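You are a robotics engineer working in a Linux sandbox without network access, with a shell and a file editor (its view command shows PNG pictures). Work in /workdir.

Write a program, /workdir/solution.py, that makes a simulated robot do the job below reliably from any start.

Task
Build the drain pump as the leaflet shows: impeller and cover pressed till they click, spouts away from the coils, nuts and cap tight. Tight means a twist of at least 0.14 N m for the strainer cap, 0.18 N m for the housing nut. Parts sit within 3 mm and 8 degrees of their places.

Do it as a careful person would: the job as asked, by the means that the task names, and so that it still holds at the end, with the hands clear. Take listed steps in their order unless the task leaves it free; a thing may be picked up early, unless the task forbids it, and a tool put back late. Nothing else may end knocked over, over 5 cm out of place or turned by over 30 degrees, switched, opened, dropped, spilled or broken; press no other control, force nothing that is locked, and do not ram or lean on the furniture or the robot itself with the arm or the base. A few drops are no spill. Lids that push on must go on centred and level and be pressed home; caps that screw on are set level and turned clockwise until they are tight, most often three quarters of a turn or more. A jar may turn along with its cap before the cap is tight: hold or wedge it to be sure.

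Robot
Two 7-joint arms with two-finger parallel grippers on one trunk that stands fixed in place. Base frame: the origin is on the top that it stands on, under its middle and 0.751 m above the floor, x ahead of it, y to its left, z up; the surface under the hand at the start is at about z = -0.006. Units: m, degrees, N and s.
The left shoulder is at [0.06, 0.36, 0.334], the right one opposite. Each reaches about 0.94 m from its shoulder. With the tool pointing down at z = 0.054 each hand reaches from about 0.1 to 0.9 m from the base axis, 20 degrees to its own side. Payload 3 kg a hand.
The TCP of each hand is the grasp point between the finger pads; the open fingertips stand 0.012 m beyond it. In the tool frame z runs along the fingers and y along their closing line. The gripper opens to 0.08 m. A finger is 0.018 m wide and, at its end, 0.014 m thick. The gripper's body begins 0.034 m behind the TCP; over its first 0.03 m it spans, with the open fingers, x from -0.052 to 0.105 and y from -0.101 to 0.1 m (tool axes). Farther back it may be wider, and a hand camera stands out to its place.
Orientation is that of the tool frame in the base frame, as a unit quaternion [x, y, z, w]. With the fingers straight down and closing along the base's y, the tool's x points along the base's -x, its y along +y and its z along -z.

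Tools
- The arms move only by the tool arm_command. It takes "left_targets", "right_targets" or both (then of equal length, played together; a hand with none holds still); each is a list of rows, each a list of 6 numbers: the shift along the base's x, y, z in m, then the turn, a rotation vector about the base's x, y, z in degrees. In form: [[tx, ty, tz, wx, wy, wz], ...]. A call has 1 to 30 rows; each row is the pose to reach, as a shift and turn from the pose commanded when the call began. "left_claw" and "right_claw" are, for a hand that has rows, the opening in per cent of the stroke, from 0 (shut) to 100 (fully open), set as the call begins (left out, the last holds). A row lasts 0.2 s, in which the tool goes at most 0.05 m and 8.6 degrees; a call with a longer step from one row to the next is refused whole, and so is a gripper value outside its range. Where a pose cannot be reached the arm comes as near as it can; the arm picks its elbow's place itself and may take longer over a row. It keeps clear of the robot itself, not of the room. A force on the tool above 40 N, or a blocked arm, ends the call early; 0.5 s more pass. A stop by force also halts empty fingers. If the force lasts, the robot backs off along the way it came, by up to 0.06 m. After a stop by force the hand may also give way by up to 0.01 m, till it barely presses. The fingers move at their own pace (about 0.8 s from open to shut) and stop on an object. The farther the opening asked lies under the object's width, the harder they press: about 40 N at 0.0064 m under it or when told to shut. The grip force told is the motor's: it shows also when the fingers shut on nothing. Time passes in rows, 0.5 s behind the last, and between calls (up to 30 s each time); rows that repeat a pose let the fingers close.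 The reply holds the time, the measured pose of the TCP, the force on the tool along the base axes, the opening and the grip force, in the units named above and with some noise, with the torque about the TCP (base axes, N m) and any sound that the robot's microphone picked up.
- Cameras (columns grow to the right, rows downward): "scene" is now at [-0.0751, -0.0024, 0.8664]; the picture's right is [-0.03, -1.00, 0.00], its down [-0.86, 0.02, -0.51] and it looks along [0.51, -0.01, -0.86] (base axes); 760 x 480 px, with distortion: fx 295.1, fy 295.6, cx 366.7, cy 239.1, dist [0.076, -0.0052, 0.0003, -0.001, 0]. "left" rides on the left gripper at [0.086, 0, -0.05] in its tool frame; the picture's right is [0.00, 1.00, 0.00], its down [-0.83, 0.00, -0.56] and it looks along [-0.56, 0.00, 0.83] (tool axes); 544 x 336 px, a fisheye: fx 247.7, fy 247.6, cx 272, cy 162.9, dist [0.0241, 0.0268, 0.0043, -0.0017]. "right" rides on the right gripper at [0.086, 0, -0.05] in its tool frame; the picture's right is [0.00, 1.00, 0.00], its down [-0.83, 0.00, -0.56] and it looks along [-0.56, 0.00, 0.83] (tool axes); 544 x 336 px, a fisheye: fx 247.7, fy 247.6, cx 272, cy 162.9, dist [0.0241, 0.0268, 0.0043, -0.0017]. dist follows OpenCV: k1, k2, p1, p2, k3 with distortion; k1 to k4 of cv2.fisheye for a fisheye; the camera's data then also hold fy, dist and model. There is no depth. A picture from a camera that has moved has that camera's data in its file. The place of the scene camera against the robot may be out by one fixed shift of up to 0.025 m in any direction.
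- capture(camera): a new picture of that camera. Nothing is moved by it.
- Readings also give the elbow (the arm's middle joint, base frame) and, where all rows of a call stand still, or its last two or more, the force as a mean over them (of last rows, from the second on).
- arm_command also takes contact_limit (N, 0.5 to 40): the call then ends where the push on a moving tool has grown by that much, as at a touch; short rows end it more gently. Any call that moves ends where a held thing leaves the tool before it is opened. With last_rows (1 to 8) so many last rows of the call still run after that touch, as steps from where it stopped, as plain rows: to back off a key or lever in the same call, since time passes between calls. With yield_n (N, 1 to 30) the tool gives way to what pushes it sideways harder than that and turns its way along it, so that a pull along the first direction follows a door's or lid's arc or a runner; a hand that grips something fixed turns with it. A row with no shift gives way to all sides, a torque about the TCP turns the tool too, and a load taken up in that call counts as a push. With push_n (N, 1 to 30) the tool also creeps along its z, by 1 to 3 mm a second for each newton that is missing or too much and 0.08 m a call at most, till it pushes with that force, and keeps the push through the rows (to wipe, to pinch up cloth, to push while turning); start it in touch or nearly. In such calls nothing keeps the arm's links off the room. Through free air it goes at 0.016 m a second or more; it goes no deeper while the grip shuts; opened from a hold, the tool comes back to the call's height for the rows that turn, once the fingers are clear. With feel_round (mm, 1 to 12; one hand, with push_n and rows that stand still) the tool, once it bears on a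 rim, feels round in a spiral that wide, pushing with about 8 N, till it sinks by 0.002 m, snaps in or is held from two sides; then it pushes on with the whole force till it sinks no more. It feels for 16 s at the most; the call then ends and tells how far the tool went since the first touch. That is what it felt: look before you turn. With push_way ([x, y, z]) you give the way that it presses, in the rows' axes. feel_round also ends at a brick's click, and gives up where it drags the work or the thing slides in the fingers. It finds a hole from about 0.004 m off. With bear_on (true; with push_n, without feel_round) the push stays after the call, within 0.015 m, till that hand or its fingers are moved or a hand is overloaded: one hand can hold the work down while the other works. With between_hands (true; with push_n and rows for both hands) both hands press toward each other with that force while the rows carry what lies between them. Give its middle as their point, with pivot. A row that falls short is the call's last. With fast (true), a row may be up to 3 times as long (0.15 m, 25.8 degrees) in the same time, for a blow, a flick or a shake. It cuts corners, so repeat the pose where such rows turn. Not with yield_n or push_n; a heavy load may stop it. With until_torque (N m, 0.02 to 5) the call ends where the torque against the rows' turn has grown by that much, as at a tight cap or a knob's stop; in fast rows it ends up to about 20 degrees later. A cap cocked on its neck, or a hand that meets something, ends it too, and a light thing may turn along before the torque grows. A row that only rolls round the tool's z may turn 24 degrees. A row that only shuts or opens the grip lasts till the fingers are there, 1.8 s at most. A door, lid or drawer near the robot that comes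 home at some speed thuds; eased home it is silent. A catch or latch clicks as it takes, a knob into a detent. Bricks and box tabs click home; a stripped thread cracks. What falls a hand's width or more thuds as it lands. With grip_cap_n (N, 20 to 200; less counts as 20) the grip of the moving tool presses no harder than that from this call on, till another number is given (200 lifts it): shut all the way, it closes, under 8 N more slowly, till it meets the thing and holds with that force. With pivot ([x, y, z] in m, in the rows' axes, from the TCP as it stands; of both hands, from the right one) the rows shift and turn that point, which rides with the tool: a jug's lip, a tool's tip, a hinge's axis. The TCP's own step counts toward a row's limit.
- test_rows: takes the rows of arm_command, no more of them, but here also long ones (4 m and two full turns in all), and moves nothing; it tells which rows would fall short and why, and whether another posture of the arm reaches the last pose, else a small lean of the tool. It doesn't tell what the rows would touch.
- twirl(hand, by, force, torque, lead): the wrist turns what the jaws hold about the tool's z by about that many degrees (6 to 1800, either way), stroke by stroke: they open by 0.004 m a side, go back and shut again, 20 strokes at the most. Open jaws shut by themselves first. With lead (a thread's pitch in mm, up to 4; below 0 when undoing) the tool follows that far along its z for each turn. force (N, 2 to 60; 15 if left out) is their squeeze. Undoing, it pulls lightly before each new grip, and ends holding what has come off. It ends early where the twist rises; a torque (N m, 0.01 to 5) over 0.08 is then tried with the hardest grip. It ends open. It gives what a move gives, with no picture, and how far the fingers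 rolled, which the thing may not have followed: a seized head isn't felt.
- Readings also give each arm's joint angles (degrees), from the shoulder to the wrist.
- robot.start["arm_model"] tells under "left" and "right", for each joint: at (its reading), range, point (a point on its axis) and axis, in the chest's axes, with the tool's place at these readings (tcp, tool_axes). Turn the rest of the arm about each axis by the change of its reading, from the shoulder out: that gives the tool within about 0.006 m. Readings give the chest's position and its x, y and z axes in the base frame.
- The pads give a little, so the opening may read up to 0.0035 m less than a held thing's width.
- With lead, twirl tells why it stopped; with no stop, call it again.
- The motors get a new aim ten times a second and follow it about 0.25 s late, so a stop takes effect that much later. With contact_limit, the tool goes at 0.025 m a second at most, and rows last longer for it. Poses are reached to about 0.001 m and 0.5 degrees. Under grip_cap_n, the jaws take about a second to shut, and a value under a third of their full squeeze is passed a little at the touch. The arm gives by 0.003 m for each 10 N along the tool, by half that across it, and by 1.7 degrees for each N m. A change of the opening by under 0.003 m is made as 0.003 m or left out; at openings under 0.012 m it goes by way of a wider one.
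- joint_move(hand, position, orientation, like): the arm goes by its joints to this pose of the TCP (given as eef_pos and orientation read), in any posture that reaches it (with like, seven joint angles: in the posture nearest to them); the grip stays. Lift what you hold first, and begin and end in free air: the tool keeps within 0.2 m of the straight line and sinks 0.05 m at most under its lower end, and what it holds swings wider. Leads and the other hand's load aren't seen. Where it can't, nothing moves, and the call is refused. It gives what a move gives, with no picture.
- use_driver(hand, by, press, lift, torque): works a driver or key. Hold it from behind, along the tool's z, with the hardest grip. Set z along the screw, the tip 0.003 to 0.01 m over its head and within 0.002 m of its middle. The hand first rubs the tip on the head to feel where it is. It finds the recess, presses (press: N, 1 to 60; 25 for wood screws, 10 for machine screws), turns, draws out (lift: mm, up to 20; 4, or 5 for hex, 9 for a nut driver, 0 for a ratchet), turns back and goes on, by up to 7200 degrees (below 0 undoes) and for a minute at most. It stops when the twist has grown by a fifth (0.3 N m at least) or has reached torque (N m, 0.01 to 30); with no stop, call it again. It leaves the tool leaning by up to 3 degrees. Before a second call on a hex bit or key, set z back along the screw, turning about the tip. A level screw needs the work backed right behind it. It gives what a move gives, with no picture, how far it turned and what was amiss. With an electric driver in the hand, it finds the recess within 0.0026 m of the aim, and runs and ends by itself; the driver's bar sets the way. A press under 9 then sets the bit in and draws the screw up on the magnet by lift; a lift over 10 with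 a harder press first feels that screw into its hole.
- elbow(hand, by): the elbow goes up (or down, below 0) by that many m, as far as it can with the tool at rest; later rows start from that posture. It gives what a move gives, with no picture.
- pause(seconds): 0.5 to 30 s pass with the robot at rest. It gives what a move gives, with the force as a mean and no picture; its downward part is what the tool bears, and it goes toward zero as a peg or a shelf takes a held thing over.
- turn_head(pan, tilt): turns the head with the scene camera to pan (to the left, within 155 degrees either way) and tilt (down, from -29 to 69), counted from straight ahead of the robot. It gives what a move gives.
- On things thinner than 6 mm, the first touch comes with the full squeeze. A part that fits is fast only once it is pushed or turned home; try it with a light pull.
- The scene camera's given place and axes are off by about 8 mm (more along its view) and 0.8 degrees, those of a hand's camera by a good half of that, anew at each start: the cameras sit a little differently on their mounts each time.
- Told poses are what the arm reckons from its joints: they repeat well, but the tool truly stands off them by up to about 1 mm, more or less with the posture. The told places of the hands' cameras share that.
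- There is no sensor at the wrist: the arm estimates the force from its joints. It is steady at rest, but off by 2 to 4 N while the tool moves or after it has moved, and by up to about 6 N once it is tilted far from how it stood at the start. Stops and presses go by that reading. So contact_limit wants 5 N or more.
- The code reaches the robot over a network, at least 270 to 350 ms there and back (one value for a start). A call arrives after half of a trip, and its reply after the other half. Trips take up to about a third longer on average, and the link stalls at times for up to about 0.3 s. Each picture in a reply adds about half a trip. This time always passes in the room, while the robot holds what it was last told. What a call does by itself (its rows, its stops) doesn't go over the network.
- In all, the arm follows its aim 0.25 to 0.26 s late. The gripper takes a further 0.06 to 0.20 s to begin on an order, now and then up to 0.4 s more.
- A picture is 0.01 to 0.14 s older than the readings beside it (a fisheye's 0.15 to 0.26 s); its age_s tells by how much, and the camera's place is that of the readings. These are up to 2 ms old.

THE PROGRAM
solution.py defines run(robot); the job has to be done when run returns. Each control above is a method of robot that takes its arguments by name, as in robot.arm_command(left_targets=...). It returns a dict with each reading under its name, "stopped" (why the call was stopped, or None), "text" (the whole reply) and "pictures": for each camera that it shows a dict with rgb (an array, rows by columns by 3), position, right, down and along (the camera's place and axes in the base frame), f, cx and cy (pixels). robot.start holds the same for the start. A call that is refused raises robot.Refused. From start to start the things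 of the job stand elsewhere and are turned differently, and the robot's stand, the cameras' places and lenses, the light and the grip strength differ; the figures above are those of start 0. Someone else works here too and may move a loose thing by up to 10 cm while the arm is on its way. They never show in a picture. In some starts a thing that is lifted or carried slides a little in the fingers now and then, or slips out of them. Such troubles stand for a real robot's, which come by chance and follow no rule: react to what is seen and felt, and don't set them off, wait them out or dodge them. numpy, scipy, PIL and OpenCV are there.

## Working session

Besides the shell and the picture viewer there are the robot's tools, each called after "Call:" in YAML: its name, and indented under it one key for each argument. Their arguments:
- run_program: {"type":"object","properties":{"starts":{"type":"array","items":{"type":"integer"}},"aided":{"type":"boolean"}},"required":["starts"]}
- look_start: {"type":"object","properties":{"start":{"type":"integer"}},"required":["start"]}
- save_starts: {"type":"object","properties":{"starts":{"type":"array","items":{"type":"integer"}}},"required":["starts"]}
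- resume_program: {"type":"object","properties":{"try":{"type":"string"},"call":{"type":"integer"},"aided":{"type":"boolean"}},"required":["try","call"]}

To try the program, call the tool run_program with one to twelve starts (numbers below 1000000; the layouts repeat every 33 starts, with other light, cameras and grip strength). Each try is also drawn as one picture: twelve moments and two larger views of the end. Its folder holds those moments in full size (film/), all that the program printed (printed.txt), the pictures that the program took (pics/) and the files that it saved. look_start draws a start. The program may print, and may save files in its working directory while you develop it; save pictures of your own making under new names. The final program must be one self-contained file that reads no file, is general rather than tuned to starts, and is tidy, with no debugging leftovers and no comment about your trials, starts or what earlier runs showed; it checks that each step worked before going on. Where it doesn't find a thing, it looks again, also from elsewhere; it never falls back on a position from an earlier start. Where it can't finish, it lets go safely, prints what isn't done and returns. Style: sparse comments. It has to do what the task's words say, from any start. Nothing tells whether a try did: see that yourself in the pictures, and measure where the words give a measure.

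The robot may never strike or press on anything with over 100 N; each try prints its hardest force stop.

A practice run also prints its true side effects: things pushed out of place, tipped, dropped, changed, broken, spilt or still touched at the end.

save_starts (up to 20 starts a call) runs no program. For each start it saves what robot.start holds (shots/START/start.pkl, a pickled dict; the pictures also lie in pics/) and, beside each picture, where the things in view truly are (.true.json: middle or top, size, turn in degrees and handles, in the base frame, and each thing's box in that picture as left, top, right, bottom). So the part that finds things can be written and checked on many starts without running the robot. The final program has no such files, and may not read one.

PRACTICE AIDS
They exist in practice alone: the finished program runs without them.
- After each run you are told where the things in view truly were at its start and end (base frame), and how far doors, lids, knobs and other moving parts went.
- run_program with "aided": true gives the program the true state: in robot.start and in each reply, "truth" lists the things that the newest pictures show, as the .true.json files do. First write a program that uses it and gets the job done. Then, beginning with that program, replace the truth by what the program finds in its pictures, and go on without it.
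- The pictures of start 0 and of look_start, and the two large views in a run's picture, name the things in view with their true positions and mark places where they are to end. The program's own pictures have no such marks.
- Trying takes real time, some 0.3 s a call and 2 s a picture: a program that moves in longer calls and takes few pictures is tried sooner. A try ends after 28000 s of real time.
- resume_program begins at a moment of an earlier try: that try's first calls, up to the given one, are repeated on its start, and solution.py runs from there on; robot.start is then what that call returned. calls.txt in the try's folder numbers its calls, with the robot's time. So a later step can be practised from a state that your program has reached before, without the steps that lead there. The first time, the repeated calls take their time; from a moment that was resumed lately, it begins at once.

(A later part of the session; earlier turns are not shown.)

```bash
cd /workdir && ls && wc -l src/*.py dev/*.py && cat dev/build.sh dev/dog.py
```

```text
__pycache__
dev
pics
runs
shots
solution.py
src
start0
v
   95 src/a_geom.py
   96 src/b_kin.py
  146 src/c_shapes.py
   62 src/d_models.py
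  183 src/e_vision.py
  237 src/g_arm.py
   30 src/h_cell.py
   31 dev/ba.py
   45 dev/dims.py
    5 dev/dog.py
   17 dev/e1.py
   34 dev/e2.py
   44 dev/e3.py
   36 dev/load.py
    9 dev/m1.py
   15 dev/m2.py
   15 dev/m2b.py
   37 dev/m2c.py
   22 dev/m3.py
  126 dev/mlib.py
   10 dev/mont.py
    6 dev/showpics.py
    7 dev/truth.py
   54 dev/xlib.py
 1362 total
#!/bin/sh
cd /workdir; cat src/*.py dev/dog.py "$@" > solution.py; python3 -m py_compile solution.py && wc -l solution.py
import signal
def _bark(*a): raise SystemExit('WATCHDOG')
def watchdog(seconds):
    signal.signal(signal.SIGALRM, _bark); signal.alarm(seconds)
watchdog(900)
```

```bash
cd /workdir && cat src/a_geom.py src/b_kin.py src/c_shapes.py src/d_models.py
```

```text
"""Builds the drain pump of the leaflet: rotor, bearing, impeller, seal, housing, nuts, strainer, cap, cover.

Poses are 4 x 4 matrices in the base frame. Lengths are in metres unless marked MM, angles in degrees.
"""
import functools
import itertools

import cv2
import numpy as np
from scipy import ndimage
from scipy.spatial.distance import cdist
from scipy.spatial.transform import Rotation

MM = 0.001
X, Y, Z = np.eye(3)


# ---------------------------------------------------------------- geometry

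def norm(v):
    return np.linalg.norm(v, axis=-1)


def unit(v):
    v = np.asarray(v, float)
    return v / (norm(v)[..., None] + 1e-12)


def shift(x=0.0, y=0.0, z=0.0):
    pose = np.eye(4)
    pose[:3, 3] = x, y, z
    return pose


def turn(axis, degrees=1.0):
    pose = np.eye(4)
    pose[:3, :3] = cv2.Rodrigues(np.radians(np.asarray(axis, float) * degrees))[0]
    return pose


def inverse(pose):
    back = np.eye(4)
    back[:3, :3] = pose[:3, :3].T
    back[:3, 3] = -pose[:3, 3] @ pose[:3, :3]
    return back


def apply(pose, points):
    return np.asarray(points) @ pose[:3, :3].T + pose[:3, 3]


def placed(pose, position):
    pose = pose.copy()
    pose[:3, 3] = position
    return pose


def difference(a, b):
    """Shift and rotation vector, in base axes, that take pose a to pose b."""
    return np.r_[b[:3, 3] - a[:3, 3], Rotation.from_matrix(b[:3, :3] @ a[:3, :3].T).as_rotvec(degrees=True)]


def stepped(pose, step):
    return placed(turn(step[3:]) @ pose, pose[:3, 3] + step[:3])


def angle(a, b):
    return float(np.degrees(np.arccos(np.clip(unit(a) @ unit(b), -1, 1))))


def swing(a, b):
    """The shortest turn from direction a to direction b."""
    axis = np.cross(a, b)
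    if norm(axis) < 1e-9:
        axis = np.cross(a, X if abs(a[0]) < 0.9 else Y)
    return turn(unit(axis), angle(a, b))


def heading(v):
    return float(np.degrees(np.arctan2(v[1], v[0])))


def tilt(pose):
    return angle(pose[:3, 2], Z)


def wrap(degrees, period=360.0):
    return (degrees + period / 2) % period - period / 2


def hand_pose(yaw, lean=0.0):
    """The tool pointing down; a lean raises its camera side."""
    return turn(Z, yaw) @ turn(Y, 180 + lean)


# ---------------------------------------------------------------- kinematics

UPPER_ARM, FOREARM, ELBOW_OFFSET, WRIST_OFFSET, HAND_LENGTH = 0.316, 0.384, 0.0825, 0.088, 0.207
LINKS = [(0, 0, 0), (0, 0, -90), (0, UPPER_ARM, 90), (ELBOW_OFFSET, 0, 90), (-ELBOW_OFFSET, FOREARM, -90),
         (0, 0, 90), (WRIST_OFFSET, 0, 90)]
LINK_POSES = [turn(X, twist) @ shift(along, 0, up) for along, up, twist in LINKS]


def dot(a, b):
    return (a * b).sum(-1)


class Chain:
    """Forward and inverse kinematics of one arm, for many postures at once."""

    def __init__(self, start, side):
        model = start["arm_model"][side]
        self.shoulder = np.add(model["point"][0], start["chest position"])
        self.low, self.high = np.array(model["range"]).T
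        mirror = np.sign(model["axis"][0][2])
        self.signs = np.array([mirror, 1, mirror, -1, mirror, -1, mirror])
        self.zeros = np.array([0, 0, 0, 0, 0, 180.0, 180.0])

    def frames(self, postures):
        """Frames of the seven links and of the tool."""
        q = np.radians(np.atleast_2d(postures) * self.signs + self.zeros)
        joint = np.tile(np.eye(4), (len(q), 1, 1))
        pose, frames = shift(*self.shoulder), []
        for i, link in enumerate(LINK_POSES):
            joint[:, 0, 0] = joint[:, 1, 1] = np.cos(q[:, i])
            joint[:, 1, 0] = np.sin(q[:, i])
            joint[:, 0, 1] = -joint[:, 1, 0]
            pose = pose @ link @ joint
            frames.append(pose)
        return np.stack(frames + [pose @ shift(z=HAND_LENGTH)], axis=1)

    def tool(self, posture):
        return self.frames(posture)[0, 7]

    def slack(self, postures):
        return np.minimum(postures - self.low, self.high - postures)

    def postures(self, pose):
        """Postures within the joint ranges that reach a tool pose, one per last joint angle and branch."""
        last = np.arange(self.low[6] + 2, self.high[6] - 2, 3.0) * self.signs[6] + self.zeros[6]
        q7, wrist, lean = (g.ravel() for g in np.meshgrid(np.radians(last), [1, -1], [1, -1]))
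        z7 = pose[:3, 2]
        x6 = np.outer(np.cos(q7), pose[:3, 0]) - np.outer(np.sin(q7), pose[:3, 1])
        reach = pose[:3, 3] - HAND_LENGTH * z7 - WRIST_OFFSET * x6 - self.shoulder
        upper, fore = np.hypot(UPPER_ARM, ELBOW_OFFSET), np.hypot(FOREARM, ELBOW_OFFSET)
        kink = np.arctan(ELBOW_OFFSET / UPPER_ARM) + np.arctan(ELBOW_OFFSET / FOREARM)
        with np.errstate(invalid="ignore"):
            bend = np.pi + kink - np.arccos((upper ** 2 + fore ** 2 - dot(reach, reach)) / (2 * upper * fore))
            cos, sin = np.cos(bend), np.sin(bend)
            along = FOREARM + UPPER_ARM * cos + ELBOW_OFFSET * sin
            across = ELBOW_OFFSET * (cos - 1) - UPPER_ARM * sin
            a, b = dot(reach, x6), -reach @ z7
            q6 = np.arctan2(a, b) + wrist * np.arccos(along / np.hypot(a, b))
        z5 = np.sin(q6)[:, None] * x6 - np.outer(np.cos(q6), z7)
        x5 = np.cos(q6)[:, None] * x6 + np.outer(np.sin(q6), z7)
        x4 = (reach - along[:, None] * z5) / across[:, None]
        z3 = cos[:, None] * z5 - sin[:, None] * x4
        x3 = sin[:, None] * z5 + cos[:, None] * x4
        q1 = np.arctan2(lean * z3[:, 1], lean * z3[:, 0])
        q2 = lean * np.arccos(np.clip(z3[:, 2], -1, 1))
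        z2 = np.stack([-np.sin(q1), np.cos(q1), 0 * q1], axis=1)
        q3 = np.arctan2(dot(x3, z2), dot(x3, np.cross(z2, z3)))
        q5 = np.arctan2(dot(x5, np.cross(z5, x4)), dot(x5, x4))
        q = (np.degrees(np.stack([q1, q2, q3, -bend, q5, q6, q7], axis=1)) - self.zeros) * self.signs
        q = q[np.isfinite(q).all(1)]
        middle = (self.low + self.high) / 2
        q = middle + wrap(q - middle)
        return q[self.slack(q).min(1) > 1.5]

    def follow(self, posture, poses):
        """Postures that track a row of poses with the least joint motion, or None."""
        q, track = np.array(posture, float), []
        for pose in poses:
            for _ in range(12):
                frames = self.frames(q)[0]
                error = difference(frames[7], pose)
                if norm(error[:3]) < 0.1 * MM and norm(error[3:]) < 0.05:
                    break
                axes = frames[:7, :3, 2] * self.signs[:, None]
                jacobian = np.c_[np.cross(axes, frames[7, :3, 3] - frames[:7, :3, 3]), axes].T
                eased = np.clip(self.slack(q) / 12, 0.05, 1)[:, None] * jacobian.T
                error[3:] = np.radians(error[3:])
                q = q + np.clip(np.degrees(eased @ np.linalg.solve(jacobian @ eased + 1e-5 * np.eye(6), error)), -8, 8)
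            else:
                return None
            if self.slack(q).min() < 1:
                return None
            track.append(q)
        return np.array(track)


# ---------------------------------------------------------------- shapes

EDGE_STEP = 2 * MM


class Box:
    """A block between two corners, in mm, with rounded edges."""

    def __init__(self, low, high, bevel=0.0, pose=np.eye(4), seen=True):
        low, high = np.minimum(low, high) * MM, np.maximum(low, high) * MM
        self.half, self.bevel, self.seen = (high - low) / 2, bevel * MM, seen
        self.pose = pose @ shift(*(low + high) / 2)

    def distance(self, points):
        out = np.abs(apply(inverse(self.pose), points)) - self.half + self.bevel
        return norm(np.maximum(out, 0)) + np.minimum(out.max(-1), 0) - self.bevel

    def creases(self):
        """Rows of point, tangent and the normals of the two faces that meet there."""
        half, axes = self.half - self.bevel, np.eye(3)
        for i, s, t in itertools.product(range(3), (-1, 1), (-1, 1)):
            count = max(2, int(2 * half[i] / EDGE_STEP))
            one, two = s * axes[i - 1], t * axes[i - 2]
            points = np.outer((np.arange(count) + 0.5) / count * 2 - 1, axes[i]) * half + (one + two) * half
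            yield np.stack(np.broadcast_arrays(points, axes[i], one, two), axis=1)

    def flanks(self, eye):
        return np.zeros((0, 3, 3))


class Drum:
    """A cylinder or tube about z, in mm, with rounded edges."""

    def __init__(self, radius, low, high, bore=0.0, bevel=0.0, pose=np.eye(4), seen=True):
        self.radius, self.bore, self.bevel, self.seen = radius * MM, bore * MM, bevel * MM, seen
        self.half = np.array([radius, radius, (high - low) / 2]) * MM
        self.pose = pose @ shift(z=(low + high) / 2 * MM)

    def distance(self, points):
        p = apply(inverse(self.pose), points)
        r = np.hypot(p[..., 0], p[..., 1])
        side = (np.maximum(r - self.radius, self.bore - r) if self.bore else r - self.radius) + self.bevel
        end = np.abs(p[..., 2]) - self.half[2] + self.bevel
        return np.hypot(np.maximum(side, 0), np.maximum(end, 0)) + np.minimum(np.maximum(side, end), 0) - self.bevel

    def creases(self):
        for (radius, out), up in itertools.product(((self.radius, 1), (self.bore, -1)), (-1, 1)):
            if radius:
                a = np.linspace(0, 2 * np.pi, max(16, int(2 * np.pi * radius / EDGE_STEP)), endpoint=False)
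                radial = np.c_[np.cos(a), np.sin(a), 0 * a]
                points = radial * (radius - out * self.bevel) + up * (self.half[2] - self.bevel) * Z
                yield np.stack(np.broadcast_arrays(points, np.cross(Z, radial), out * radial, up * Z), axis=1)

    def flanks(self, eye):
        """Rows of point, tangent and normal along the two lines where the wall turns away from the eye."""
        eye = apply(inverse(self.pose), eye)
        if norm(eye[:2]) < 1.2 * self.radius:
            return np.zeros((0, 3, 3))
        a = np.arctan2(eye[1], eye[0]) + np.arccos(self.radius / norm(eye[:2])) * np.array([-1, 1])
        count = max(1, int(2 * self.half[2] / EDGE_STEP))
        rows = np.zeros((count, 2, 3, 3))
        rows[:, :, 2, 0], rows[:, :, 2, 1], rows[:, :, 1, 2] = np.cos(a), np.sin(a), 1
        rows[:, :, 0] = rows[:, :, 2] * self.radius
        rows[:, :, 0, 2] = ((np.arange(count)[:, None] + 0.5) / count * 2 - 1) * (self.half[2] - self.bevel)
        return carried(self.pose, rows.reshape(-1, 3, 3))


def carried(pose, rows):
    rows = rows @ pose[:3, :3].T
    rows[:, 0] += pose[:3, 3]
    return rows


class Shape:
    """A union of solids that knows its distance field and the edges it shows to an eye."""

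    def __init__(self, *solids):
        self.solids = solids
        corners = np.array(list(itertools.product((-1, 1), repeat=3)))
        corners = np.concatenate([apply(s.pose, corners * s.half) for s in solids])
        self.low, self.high = corners.min(0), corners.max(0)
        self.middle, self.reach = (self.low + self.high) / 2, norm(self.high - self.low) / 2

    def creases(self):
        rows = [(carried(s.pose, r), s) for s in self.solids if s.seen for r in s.creases()]
        bevels = np.concatenate([np.full(len(r), s.bevel) for r, s in rows])[:, None]
        rows = np.concatenate([r for r, _ in rows])
        corner = rows[:, 0] + bevels * (rows[:, 2] + rows[:, 3])
        filled = sum(self.distance(corner + 0.7 * MM * (s * rows[:, 2] + t * rows[:, 3])) < 0
                     for s, t in ((1, 1), (1, -1), (-1, 1)))
        real = (filled == 0) | (filled == 2)
        return rows[real], bevels[real]

    def points(self):
        rows = [(carried(s.pose, r), s.bevel) for s in self.solids for r in s.creases()]
        rows = [(np.r_[r[::4], r[-1:]], bevel) for r, bevel in rows]
        return np.concatenate([r[:, 0] + 0.7 * bevel * (r[:, 2] + r[:, 3]) for r, bevel in rows])

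    def skin(self, step):
        """Points all over the surface, about a step apart."""
        axes = [np.arange(low - step / 4, high + step, step) for low, high in zip(self.low, self.high)]
        grid = np.stack(np.meshgrid(*axes), axis=-1).reshape(-1, 3)
        grid = grid[np.abs(self.distance(grid)) <= step / 2]
        gaps = self.distance(grid)
        outward = unit(np.stack([self.distance(grid + 1e-6 * axis) - gaps for axis in (X, Y, Z)], axis=1))
        points = np.r_[self.points, grid - gaps[:, None] * outward]
        return points[self.distance(points) > -0.5 * MM]

    def distance(self, points):
        return np.min([s.distance(points) for s in self.solids], axis=0)

    def hides(self, points, eye):
        """Which of the points this shape hides from the eye."""
        way, length = unit(eye - points), norm(eye - points)
        with np.errstate(divide="ignore", invalid="ignore"):
            ends = np.stack([(self.low - points) / way, (self.high - points) / way])
        gone = np.maximum(np.nanmax(ends.min(0), axis=1), MM)
        leave = np.minimum(np.nanmin(ends.max(0), axis=1), length)
        hidden, live = np.zeros(len(points), bool), np.flatnonzero(gone < leave)
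        probes = np.arange(6) * 1.5 * MM
        while len(live):
            gaps = self.distance(points[live, None] + (gone[live, None] + probes)[..., None] * way[live, None])
            hidden[live] = gaps.min(1) < -0.15 * MM
            gone[live] += probes[-1] + np.maximum(gaps[:, -1], 1.5 * MM)
            live = live[~hidden[live] & (gone[live] < leave[live])]
        return hidden

    def edges(self, eye):
        """Visible edge points with their tangents, outward normals and whether they lie on an outline."""
        rows, bevels = self.creases
        facing = dot(rows[:, 2:], unit(eye - rows[:, :1]))
        front = facing.max(1) > 0
        rows, bevels, facing = rows[front], bevels[front], facing[front]
        outline = facing.min(1) <= 0
        mix = np.where(outline[:, None], np.abs(facing[:, ::-1]), 1.0)
        normals = unit((rows[:, 2:] * mix[..., None]).sum(1))
        rows = np.stack([rows[:, 0] + bevels * normals, rows[:, 1], normals], axis=1)
        distinct = outline | (facing.min(1) > 0.15)
        flanks = np.concatenate([s.flanks(eye) for s in self.solids if s.seen])
        rows, outline = np.r_[rows[distinct], flanks], np.r_[outline[distinct], np.ones(len(flanks), bool)]
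        shown = ~self.hides(rows[:, 0], eye)
        return rows[shown], outline[shown]


def both_sides(make):
    return [make(s) for s in (-1, 1)]


STUD = 62.0
TERMINAL = -61.0
MOTOR = Shape(
    Box((-80, -75, 0), (80, 50, 6), 1.2),
    Drum(34, 54, 60, bore=17, bevel=1),
    Drum(20.1, 59, 63, bore=17, bevel=0.7),
    Drum(18, 6, 59.5, bore=10.7),
    Box((-16, -72, 6), (16, -50, 44), 0.8),
    Box((-9, TERMINAL - 5, 44), (9, TERMINAL + 5, 54), 1.2),
    Box((-33, -62, 6), (33, -50, 34), seen=False),
    *both_sides(lambda s: Box((25 * s, -13, 54), (74 * s, 13, 60), 1.2)),
    *both_sides(lambda s: Drum(3, 60, 80, bevel=1, pose=shift(s * STUD * MM))),
    *both_sides(lambda s: Drum(6, 6, 54, pose=shift(s * STUD * MM))),
    *both_sides(lambda s: Box((7 * s, -55, 6), (41.5 * s, -25, 39.5), 3)),
    *both_sides(lambda s: Box((17 * s, -25, 6), (32 * s, 20, 35), 0.5)))
ROTOR = Shape(Drum(10, 0, 36, bevel=1), Drum(6, 36, 54, bevel=0.5), Drum(3, 54, 66, bevel=1))
BEARING = Shape(Drum(16, 0, 12, bore=6.8, bevel=1))
IMPELLER = Shape(Drum(20, 0, 2, bevel=0.5), Drum(7, 2, 18, bevel=0.7),
                 *[Box((-19.2, -1, 2), (19.2, 1, 13), pose=turn(Z, a)) for a in (0, 60, 120)])
SEAL = Shape(Drum(26, 0, 9, bore=21.3, bevel=1))
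STRAINER = Shape(Drum(18.4, 0, 30, bore=15.8, bevel=1), Drum(17, 0, 2, seen=False), Drum(6, 2, 50, bevel=0.5))
CAP = Shape(Drum(28.3, 0, 29, bevel=1))
NUT = Shape(Drum(12.6, 6, 21, bore=3.5, bevel=1.2), Drum(5.6, 6, 22, bore=3.3), Drum(7, 0, 6, bore=3.3))
COVER = Shape(Box((-13, -9, 0), (13, 9, 18), 0.3))
HOUSING = Shape(
    Drum(30, 0, 36, bevel=1),
    Drum(24, 36, 78, bore=19, bevel=0.5),
    Drum(10.4, 22, 57, bore=7, bevel=1, pose=shift(z=53 * MM) @ turn(X, -90)),
    Drum(9, 22, 63, bore=6, bevel=1, pose=shift(9.7 * MM, 0, 22 * MM) @ turn(Z, -12) @ turn(X, -90)),
    *both_sides(lambda s: Box((25 * s, -12, 0), (58 * s, 12, 6), 0.5)),
    *both_sides(lambda s: Box((66 * s, -12, 0), (74 * s, 12, 6), 0.5)),
    *[Box((56 * s, 4 * t, 0), (68 * s, 12 * t, 6), 0.5) for s in (-1, 1) for t in (-1, 1)],
    *both_sides(lambda s: Drum(8, 0, 6, bore=3.6, pose=shift(s * STUD * MM))))
BOARD_HEIGHT = 8 * MM
ROTOR_BOARD = Shape(Box((-120, -95, 0), (120, 95, 8), 0.8), Drum(15.6, 8, 20, bore=11, pose=shift(0.07, -0.05)))
HOUSING_BOARD = Shape(Box((-120, -100, 0), (120, 100, 8), 0.8))
LEAFLET = Shape(Box((-1, -210, 0), (2, 210, 305), pose=shift(-0.0955) @ turn(Y, 29.8)),
                Box((40, -210, 0), (97, 210, 200), seen=False))
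MAST = Shape(Drum(50, -10, 90), Box((-25, -25, 0), (25, 25, 800)), Box((-160, -70, 760), (30, 70, 950)))
ARM_FOOT = Shape(Drum(75, -10, 50), Drum(62, 0, 300), Box((-155, -95, -10), (10, 95, 40)),
                 Box((-140, -65, 0), (0, 65, 110)))
HAND = Shape(Box((-19.5, -101, -66), (19.5, 101, -34), 4),
             Box((-25, -100, -105), (25, 100, -56), 8),
             Box((-52, -18, -88), (-19, 18, -49)),
             Box((-14, -22, -14), (14, 22, 14), pose=shift(0.099, 0, -0.069) @ turn(Y, -34)),
             Box((20, -8, -100), (85, 8, -72)),
             Box((-25, -95, -150), (25, 95, -100), 15))


@functools.lru_cache(maxsize=None)
def fingers(gap_mm):
    g = gap_mm / 2
    return Shape(*both_sides(lambda s: Box((-8.8, s * g, -5.7), (8.8, s * (g + 8.5), 11.5))),
                 *both_sides(lambda s: Box((-8.7, s * (g + 9.3), -8), (8.7, s * (g + 15), 11.5), seen=False)),
                 *both_sides(lambda s: Box((-9, s * (g + 12), -16), (9, s * (g + 21), -8), seen=False)),
                 *both_sides(lambda s: Box((-10, s * (g + 17), -36), (10, s * (g + 27), -15), seen=False)))
```

```bash
cd /workdir && cat src/e_vision.py src/h_cell.py
```

```text
# ---------------------------------------------------------------- pictures

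def camera_pose(picture):
    pose = shift(*picture["position"])
    pose[:3, :3] = Rotation.from_matrix(np.c_[picture["right"], picture["down"], picture["along"]]).as_matrix()
    return pose


def sample(image, pixels):
    flat = np.asarray(pixels, np.float32).reshape(-1, pixels.shape[-2], 2)
    values = cv2.remap(image, flat, None, cv2.INTER_LINEAR, borderMode=cv2.BORDER_REPLICATE)
    return values.reshape(pixels.shape[:-1] + image.shape[2:])


class Camera:
    """A hand's fisheye: its lens, its place on the hand as told, and its place as measured."""

    def __init__(self, picture, told):
        self.focal = np.array([picture["f"], picture["fy"]])
        self.centre = np.array([picture["cx"], picture["cy"]])
        self.dist = np.r_[picture["dist"][::-1], 1.0]
        self.size = np.array(picture["rgb"].shape[1::-1])
        self.told = self.mount = told

    def pixels(self, points):
        r = np.hypot(points[..., 0], points[..., 1]) + 1e-12
        theta = np.arctan2(r, points[..., 2])
        return (theta * np.polyval(self.dist, theta ** 2) / r)[..., None] * points[..., :2] * self.focal + self.centre

    def rays(self, pixels):
        flat = (np.asarray(pixels, float) - self.centre) / self.focal
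        theta = r = norm(flat) + 1e-12
        for _ in range(8):
            theta = r / np.polyval(self.dist, theta ** 2)
        return np.concatenate([flat * (np.sin(theta) / r)[..., None], np.cos(theta)[..., None]], axis=-1)

    def covers(self, pixels):
        inside = (pixels > 4).all(-1) & (pixels < self.size - (5, 45)).all(-1)
        return inside & (norm(pixels - self.centre) < 1.08 * self.focal[0])


class View:
    """One picture of a hand camera."""

    def __init__(self, camera, picture, gap):
        self.camera, self.gap = camera, gap
        self.told = camera_pose(picture)
        self.image = cv2.GaussianBlur(picture["rgb"].astype(np.float32), (0, 0), 0.6)

    @property
    def tool(self):
        return self.told @ inverse(self.camera.told)

    @property
    def pose(self):
        return self.tool @ self.camera.mount

    def grain(self):
        """For each pixel, how clear an edge it lies on, with twice the angle of the edge's normal."""
        channels = self.image @ CONTRAST
        gx, gy = (cv2.Sobel(channels, cv2.CV_32F, k, 1 - k, scale=1 / 8) for k in (1, 0))
        xx, yy, xy = dot(gx, gx), dot(gy, gy), dot(gx, gy)
        level = edge_level(cv2.blur(channels[..., 0], (7, 7)))
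        return np.stack([xx - yy, 2 * xy], axis=-1) / (xx + yy + 2 * level ** 2)[..., None]

    def pixels(self, points):
        return self.camera.pixels(apply(inverse(self.pose), points))

    def on_level(self, pixels, height):
        pose = self.pose
        rays = self.camera.rays(pixels) @ pose[:3, :3].T
        return pose[:3, 3] + rays * ((height - pose[2, 3]) / np.minimum(rays[..., 2:], -1e-3))


class Sight:
    """The edges that a shape should show in a view, and where the picture has them."""

    def __init__(self, view, shape, pose, others=()):
        self.view = view
        eye = view.pose[:3, 3]
        rows, outline = shape.edges(apply(inverse(pose), eye))
        points = apply(pose, rows[:, 0])
        shown = view.camera.covers(view.pixels(points))
        self.expected = len(rows)
        for other, place in others:
            shown &= ~other.hides(apply(inverse(place), points), apply(inverse(place), eye))
        self.rows, self.trust = rows[shown], np.where(outline[shown], 1.0, 0.4)

    def project(self, pose):
        rows = carried(inverse(self.view.pose) @ pose, self.rows)
        rows[:, 1:] = rows[:, :1] + 0.1 * MM * rows[:, 1:]
        at, ahead, out = self.view.camera.pixels(rows).transpose(1, 0, 2)
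        across = unit(ahead - at)[:, ::-1] * (1, -1)
        return at, across * np.where(dot(across, out - at) < 0, -1, 1)[:, None]

    def measure(self, pose, spread, search=0):
        """Finds the nearest clear edge across each model edge, within about twice the spread in pixels.

        With search, the whole outline is first moved by up to that many pixels to where it fits best.
        """
        at, self.across = self.project(pose)
        if not len(at):
            self.found, self.offset, self.weight = at, np.zeros(0), np.zeros(0)
            return
        if search:
            moves = np.mgrid[-search:search + 1, -search:search + 1].reshape(2, -1).T
            grain = sample(self.view.grain, moves[:, None] + at)
            fits = grain.reshape(len(moves), -1) @ (doubled(self.across) * self.trust[:, None]).ravel()
            at = at + moves[np.argmax(fits * (1 - 0.15 * dot(moves, moves) / search ** 2))]
        steps = np.arange(-int(4 * spread) - 3, int(4 * spread) + 4) * 0.5
        line = at[:, None] + steps[:, None] * self.across[:, None]
        along = (self.across[:, ::-1] * (1, -1))[:, None]
        profile = sum(sample(self.view.image, line + k * along) for k in (-1, 0, 1)) / 3
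        slope = norm((profile[:, 2:] - profile[:, :-2]) @ CONTRAST)
        slope /= edge_level(profile.mean((1, 2)))[:, None]
        before, middle, after = slope[:, :-2], slope[:, 1:-1], slope[:, 2:]
        peaks = (middle >= before) & (middle > after)
        merit = peaks * middle / (1 + 0.15 * middle) * np.exp(-0.5 * (steps[2:-2] / spread) ** 2)
        best = np.arange(len(at)), merit.argmax(1)
        bend = np.maximum(2 * middle - before - after, 1e-6)[best]
        self.offset = steps[2:-2][best[1]] + np.clip(0.25 * (after - before)[best] / bend, -0.25, 0.25)
        self.weight = peaks[best] * middle[best] ** 2 / (1 + middle[best] ** 2)
        self.found = at + self.offset[:, None] * self.across

    def misfit(self, pose):
        return dot(self.view.pixels(apply(pose, self.rows[:, 0])) - self.found, self.across)

    def support(self):
        return self.weight * np.exp(-0.5 * (self.offset / 0.8) ** 2)


CONTRAST = np.array([[0.33, 1.0, 0.4], [0.34, -1.0, 0.4], [0.33, 0.0, -0.8]], np.float32)
POSE_UNITS = np.array([MM, MM, MM, 1, 1, 1])


def edge_level(brightness):
    """The slope, in grey levels per pixel, from which on an edge counts."""
    return 1.2 + 0.02 * brightness


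def doubled(normals):
    x, y = normals[..., 0], normals[..., 1]
    return np.stack([x * x - y * y, 2 * x * y], axis=-1).astype(np.float32)


def adjust(scenery, doubt, spreads, search=0):
    """Fits parameters to the edges in the pictures.

    scenery maps the parameters to a list of (view, shape, pose, occluders); doubt is how far each may be off.
    Returns the parameters, the sights and the parameters' covariance.
    """
    doubt = np.asarray(doubt, float)
    x = np.zeros(len(doubt))
    for k, spread in enumerate(spreads):
        items = scenery(x)
        if k % 3 == 0 or k == 1 and search:
            sights = [Sight(*item) for item in items]
        for sight, item in zip(sights, items):
            sight.measure(item[2], spread, 0 if k else search)

        def misfit(values):
            return np.concatenate([sight.misfit(item[2]) for sight, item in zip(sights, scenery(values))])

        errors = misfit(x)
        slopes = np.stack([(misfit(x + 0.01 * e) - errors) / 0.01 for e in np.eye(len(x))], axis=1)
        clarity, step = np.concatenate([s.weight * s.trust for s in sights]), 0 * x
        for width in np.geomspace(0.6 * spread + (0 if k else search), 0.6 * spread, 4):
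            weights = clarity / (1 + ((errors + slopes @ step) / width) ** 2) ** 2
            normal = slopes.T @ (weights[:, None] * slopes) + np.diag(doubt ** -2)
            step = -np.linalg.solve(normal, slopes.T @ (weights * errors) + x / doubt ** 2)
        x = x + step
    for sight, item in zip(sights, scenery(x)):
        sight.measure(item[2], 1.0)
    return x, sights, np.linalg.inv(normal)


def support(sights):
    """The share of the expected edges that the pictures show."""
    weights = np.concatenate([s.trust for s in sights])
    return float(np.concatenate([s.support() for s in sights]) @ weights / (weights.sum() + 5))


# ---------------------------------------------------------------- the work cell

class Thing:
    def __init__(self, name, shape, pose=None):
        self.name, self.shape, self.pose = name, shape, pose


class Cell:
    """The robot and what it knows of the things round it."""

    def __init__(self, robot):
        self.robot, self.readings = robot, dict(robot.start)
        self.table, self.things = -0.004, []
        self.arms = [Arm(self, side) for side in ("left", "right")]

    def call(self, control, **arguments):
        try:
            reply = getattr(self.robot, control)(**arguments)
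        except self.robot.Refused as refusal:
            raise Trouble(f"{control} was refused: {refusal}") from None
        self.readings.update(reply)
        return reply

    def room(self, points, radii, ignore=()):
        """For each set of balls, its least distance to the table and the things on it."""
        gaps = [shape_gap(thing.shape, thing.pose, points, radii)
                for thing in self.things if thing.pose is not None and thing not in ignore]
        return np.min(gaps + [(points[..., 2] - radii).min(1) - self.table], axis=0)
```

```bash
cd /workdir && cat src/g_arm.py
```

```text
# ---------------------------------------------------------------- moving an arm

class Trouble(Exception):
    """A step did not go as planned and may be tried anew."""


def capsule(link, start, end, radius):
    count = int(norm(np.subtract(end, start)) / 35) + 2
    return [(link, *p * MM, radius * MM) for p in np.linspace(start, end, count)]


BALLS = np.array(
    capsule(1, (0, 0, -65), (0, 0, 65), 62) + capsule(2, (0, 0, -240), (0, 0, -70), 62)
    + capsule(3, (0, 0, -55), (0, 0, 55), 58) + capsule(4, (0, 0, -320), (0, 0, -210), 58)
    + capsule(4, (0, 60, -180), (0, 85, 0), 42) + capsule(5, (0, 0, -60), (0, 0, 10), 52)
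    + capsule(5, (30, 0, 0), (50, 0, 0), 50) + capsule(6, (0, 0, -42), (0, 0, 80), 45))
BALL_LINKS = BALLS[:, 0].astype(int)
HAND_SKIN = HAND.skin(16 * MM)
HAND_HULL = HAND_SKIN[np.unique((HAND_SKIN @ (np.mgrid[-2:3, -2:3, -2:3].reshape(3, -1))).argmax(0))]
FAR = 0.04
TRAVEL_ROOM = 12 * MM
FULL_OPENING = 0.08
RAISED = np.array([0, -15, 0, 130, 0, 60, 0.0])
JOINT_SWEEP = np.array([0.5, 0.5, 0.5, 0.4, 0.25, 0.25, 0.14])


def joint_line(a, b):
    return np.linspace(a, b, int(np.abs(b - a) @ JOINT_SWEEP) + 3)


@functools.lru_cache(maxsize=None)
def finger_skin(gap_mm):
    return fingers(gap_mm).skin(9 * MM)


def shape_gap(shape, pose, points, radii):
    """For each set of balls, its least distance to a shape, or FAR."""
    least = np.full(len(points), FAR)
    hull = np.stack([points.min(1), points.max(1)])
    centre = apply(pose, shape.middle)
    near = np.flatnonzero(norm(np.clip(centre, *hull) - centre) < shape.reach + radii.max() + FAR)
    local = apply(inverse(pose), points[near])
    rows, columns = np.nonzero(norm(np.clip(local, shape.low, shape.high) - local) < radii + FAR)
    if len(rows):
        np.minimum.at(least, near[rows], shape.distance(local[rows, columns]) - radii[columns])
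    return least


class Arm:
    """One arm: its readings, its room among the known things, and its moves."""

    def __init__(self, cell, side):
        self.cell, self.side = cell, side
        start = cell.robot.start
        self.chain = Chain(start, side)
        picture = start["pictures"][side]
        self.camera = Camera(picture, inverse(self.pose) @ camera_pose(picture))
        self.load, self.random = None, np.random.default_rng(0)

    def reading(self, name):
        return np.array(self.cell.readings[f"{self.side}_{name}"], float)

    @property
    def pose(self):
        pose = shift(*self.reading("eef_pos"))
        pose[:3, :3] = Rotation.from_quat(self.reading("orientation")).as_matrix()
        return pose

    @property
    def posture(self):
        return self.reading("joint angles")

    @property
    def gap(self):
        return float(self.reading("finger_gap"))

    @property
    def other(self):
        return next(arm for arm in self.cell.arms if arm is not self)

    def balls(self, frames):
        links, centres = frames[:, BALL_LINKS], BALLS[:, 1:4] * (1, self.chain.signs[0], 1)
        return np.einsum("nbij,bj->nbi", links[..., :3, :3], centres) + links[..., :3, 3]

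    def hand_room(self, poses, gap, load=None, ignore=()):
        """Room round the hand, and a load of (shape, pose in the hand), at each tool pose."""
        poses = np.reshape(poses, (-1, 4, 4))
        points = np.r_[HAND_SKIN, finger_skin(round(gap / MM))]
        if load:
            points = np.r_[points, apply(load[1], load[0].points)]
        radii = np.where(np.arange(len(points)) < len(HAND_SKIN), 1.5 * MM, 0)
        return self.cell.room(points @ poses[:, :3, :3].transpose(0, 2, 1) + poses[:, None, :3, 3], radii, ignore)

    def link_room(self, postures):
        """Room between the arm and the things, the other arm and itself, beyond what each needs."""
        frames = self.chain.frames(postures)
        balls, radii = self.balls(frames), BALLS[:, 4]
        hand = HAND_HULL @ frames[:, 7, :3, :3].transpose(0, 2, 1) + frames[:, 7, None, :3, 3]
        whole, whole_radii = np.concatenate([balls, hand], axis=1), np.r_[radii, np.zeros(hand.shape[1])]
        outer = np.r_[BALL_LINKS >= 4, np.ones(hand.shape[1], bool)]
        wrist, upper = np.r_[BALL_LINKS >= 5, np.ones(hand.shape[1], bool)], BALL_LINKS <= 2
        others = self.other.balls(self.other.chain.frames(self.other.posture))[0]
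        others = np.r_[others, apply(self.other.pose, [[0, 0, -0.06]])]
        rooms = [self.cell.room(balls, radii + 0.012),
                 shape_gap(MAST, np.eye(4), whole, whole_radii + 0.02),
                 (cdist(whole.reshape(-1, 3), others).reshape(len(whole), -1, len(others))
                  - whole_radii[:, None] - np.r_[radii, 0.12]).min((1, 2)) - 0.03,
                 (norm(whole[:, wrist, None] - balls[:, None, upper])
                  - whole_radii[wrist, None] - radii[upper]).min((1, 2)) - 0.015]
        rooms += [shape_gap(ARM_FOOT, shift(*arm.chain.shoulder[:2]), whole[:, outer], whole_radii[outer] + 0.015)
                  for arm in self.cell.arms]
        return np.min(rooms, axis=0)

    def strain(self, postures):
        """How awkward postures are: near a joint's end, twisted, or with the wrist or elbow stretched out."""
        q = np.atleast_2d(postures)
        return ((4 / self.chain.slack(q)).sum(1) + (q[:, 2] / 60) ** 2 + 0.6 * (q[:, 4] / 90) ** 2
                + 9 * (q[:, 3] > 158) * (np.abs(q[:, 4]) > 45)
                + (np.maximum(20 - q[:, 5], 0) / 12) ** 2 + (np.maximum(55 - q[:, 3], 0) / 15) ** 2)

    def reach(self, pose, near=None):
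        """The best free posture for a tool pose and its cost, or (None, inf)."""
        postures = self.chain.postures(pose)
        near = self.posture if near is None else near
        costs = self.strain(postures) + np.abs(postures - near) @ [1, 1, 1, 1, 1, 1, 0.5] / 400
        order = [i for i in np.argsort(costs) if costs[i] < 9]
        for batch in (order[:2], order[2:60:3]):
            if batch:
                free = np.flatnonzero(self.link_room(postures[batch]) > 0)
                if len(free):
                    return postures[batch[free[0]]], costs[batch[free[0]]]
        return None, np.inf

    def advance(self, a, b, need):
        """How far, as a share, the joints can move evenly from one posture toward another."""
        line = joint_line(a, b)
        for first in range(1, len(line), 12):
            part = line[first:first + 12]
            blocked = self.hand_room(self.chain.frames(part)[:, 7], self.gap, self.load) < need[0]
            blocked |= self.link_room(part) < need[1]
            if blocked.any():
                return max(first + blocked.argmax() - 3, 0) / (len(line) - 1)
        return 1

    def route(self, goal):
        """Postures between which the joints can move evenly without touching anything (RRT-Connect)."""
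        ends = np.array([self.posture, goal])
        room = self.hand_room(self.chain.frames(ends)[:, 7], self.gap, self.load).min()
        need = min(TRAVEL_ROOM, 0.7 * room - MM, room - MM), min(self.link_room(ends).min(), 0) - 3 * MM
        if self.advance(*ends, need) == 1:
            return [goal]
        trees = [ends[:1]], [ends[1:]]
        for k in range(200):
            share = np.clip(self.random.uniform(-0.3, 1.3), 0, 1)
            via = self.random.normal(RAISED, np.array([1, 1, 0.7, 1, 1, 1.5, 2]) * min(2 + k / 3, 20))
            via[[0, 6]] += (ends[0] + (ends[1] - ends[0]) * share)[[0, 6]]
            via, halves = np.clip(via, self.chain.low + 4, self.chain.high - 4), []
            for tree in trees[::1 - 2 * (k % 2)]:
                branch = min(tree, key=lambda path: np.abs(path[-1] - via) @ JOINT_SWEEP)
                gone = self.advance(branch[-1], via, need)
                if not gone:
                    break
                via = branch[-1] + (via - branch[-1]) * gone
                tree.append(np.vstack([branch, via]))
                halves.append(gone)
            if halves[1:] == [1]:
                return self.straightened(np.vstack([trees[0][-1], trees[1][-1][-2::-1]]), need)
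        raise Trouble("no free way for the arm")

    def straightened(self, path, need):
        if len(path) == 1:
            return []
        skip = next(k for k in range(len(path) - 1, 0, -1) if k == 1 or self.advance(path[0], path[k], need) == 1)
        return [path[skip]] + self.straightened(path[skip:], need)

    def travel(self, goal):
        for posture in self.route(goal):
            legs = int(np.abs(posture - self.posture)[:4].max() / 75) + 1
            for leg in np.linspace(self.posture, posture, legs + 1)[1:]:
                self.swing_to(leg)

    def swing_to(self, posture):
        """Moves by the joints, or, close to the robot's own body, along the same tool path in rows."""
        line, pose = joint_line(self.posture, posture), self.chain.tool(posture)
        if np.abs(posture - line[0]).max() < 0.3:
            return
        try:
            if self.link_room(line).min() < 20 * MM:
                raise Trouble("too close for a joint move")
            reply = self.cell.call("joint_move", hand=self.side, position=pose[:3, 3].tolist(), like=posture.tolist(),
                                   orientation=Rotation.from_matrix(pose[:3, :3]).as_quat().tolist())
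        except Trouble:
            reply = self.trace(self.chain.frames(np.linspace(line[0], posture, 4 * len(line)))[:, 7])
        if reply["stopped"] or norm(difference(self.pose, pose)[:3]) > 5 * MM:
            raise Trouble(f"the arm did not arrive: {reply['stopped']}")

    def trace(self, path):
        poses = [path[0]]
        for pose in path[1:-1]:
            step = difference(poses[-1], pose)
            if norm(step[:3]) > 0.03 or norm(step[3:]) > 5.5:
                poses.append(pose)
        poses = poses[1:] + [path[-1]]
        for first in range(0, len(poses), 20):
            steps = [difference(self.pose, pose).tolist() for pose in poses[first:first + 20]]
            if "fall short" in self.cell.call("test_rows", **{f"{self.side}_targets": steps})["text"]:
                raise Trouble("the way is out of reach")
            reply = self.rows(steps)
            if reply["stopped"]:
                break
        return reply

    def rows(self, steps, gap=None, **options):
        if gap is not None:
            options[f"{self.side}_claw"] = float(np.clip(100 * gap / FULL_OPENING, 0, 100))
        options[f"{self.side}_targets"] = np.round(steps, 6).tolist()
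        return self.cell.call("arm_command", **options)

    def glide(self, goal, stride=0.02, rest=0, **options):
        """Moves the tool straight to a pose, a stride to a row."""
        step = difference(self.pose, goal)
        count = int(np.clip(np.ceil(max(norm(step[:3]) / stride, norm(step[3:]) / 7)), 1, 30 - rest))
        return self.rows([step * min(1, (k + 1) / count) for k in range(count + rest)], **options)

    def grip(self, gap, **options):
        return self.rows(np.zeros((1, 6)), gap, **options)

    def facing(self, target, distance, yaw, lean):
        """The tool pose from which the camera has a point well clear of the fingers."""
        pose = hand_pose(yaw, lean)
        return placed(pose, target - apply(pose @ self.camera.mount, distance * unit((0, -0.15, 1))))

    def look(self):
        picture = self.cell.call("capture", camera=self.side)["pictures"][self.side]
        return View(self.camera, picture, self.gap)
```

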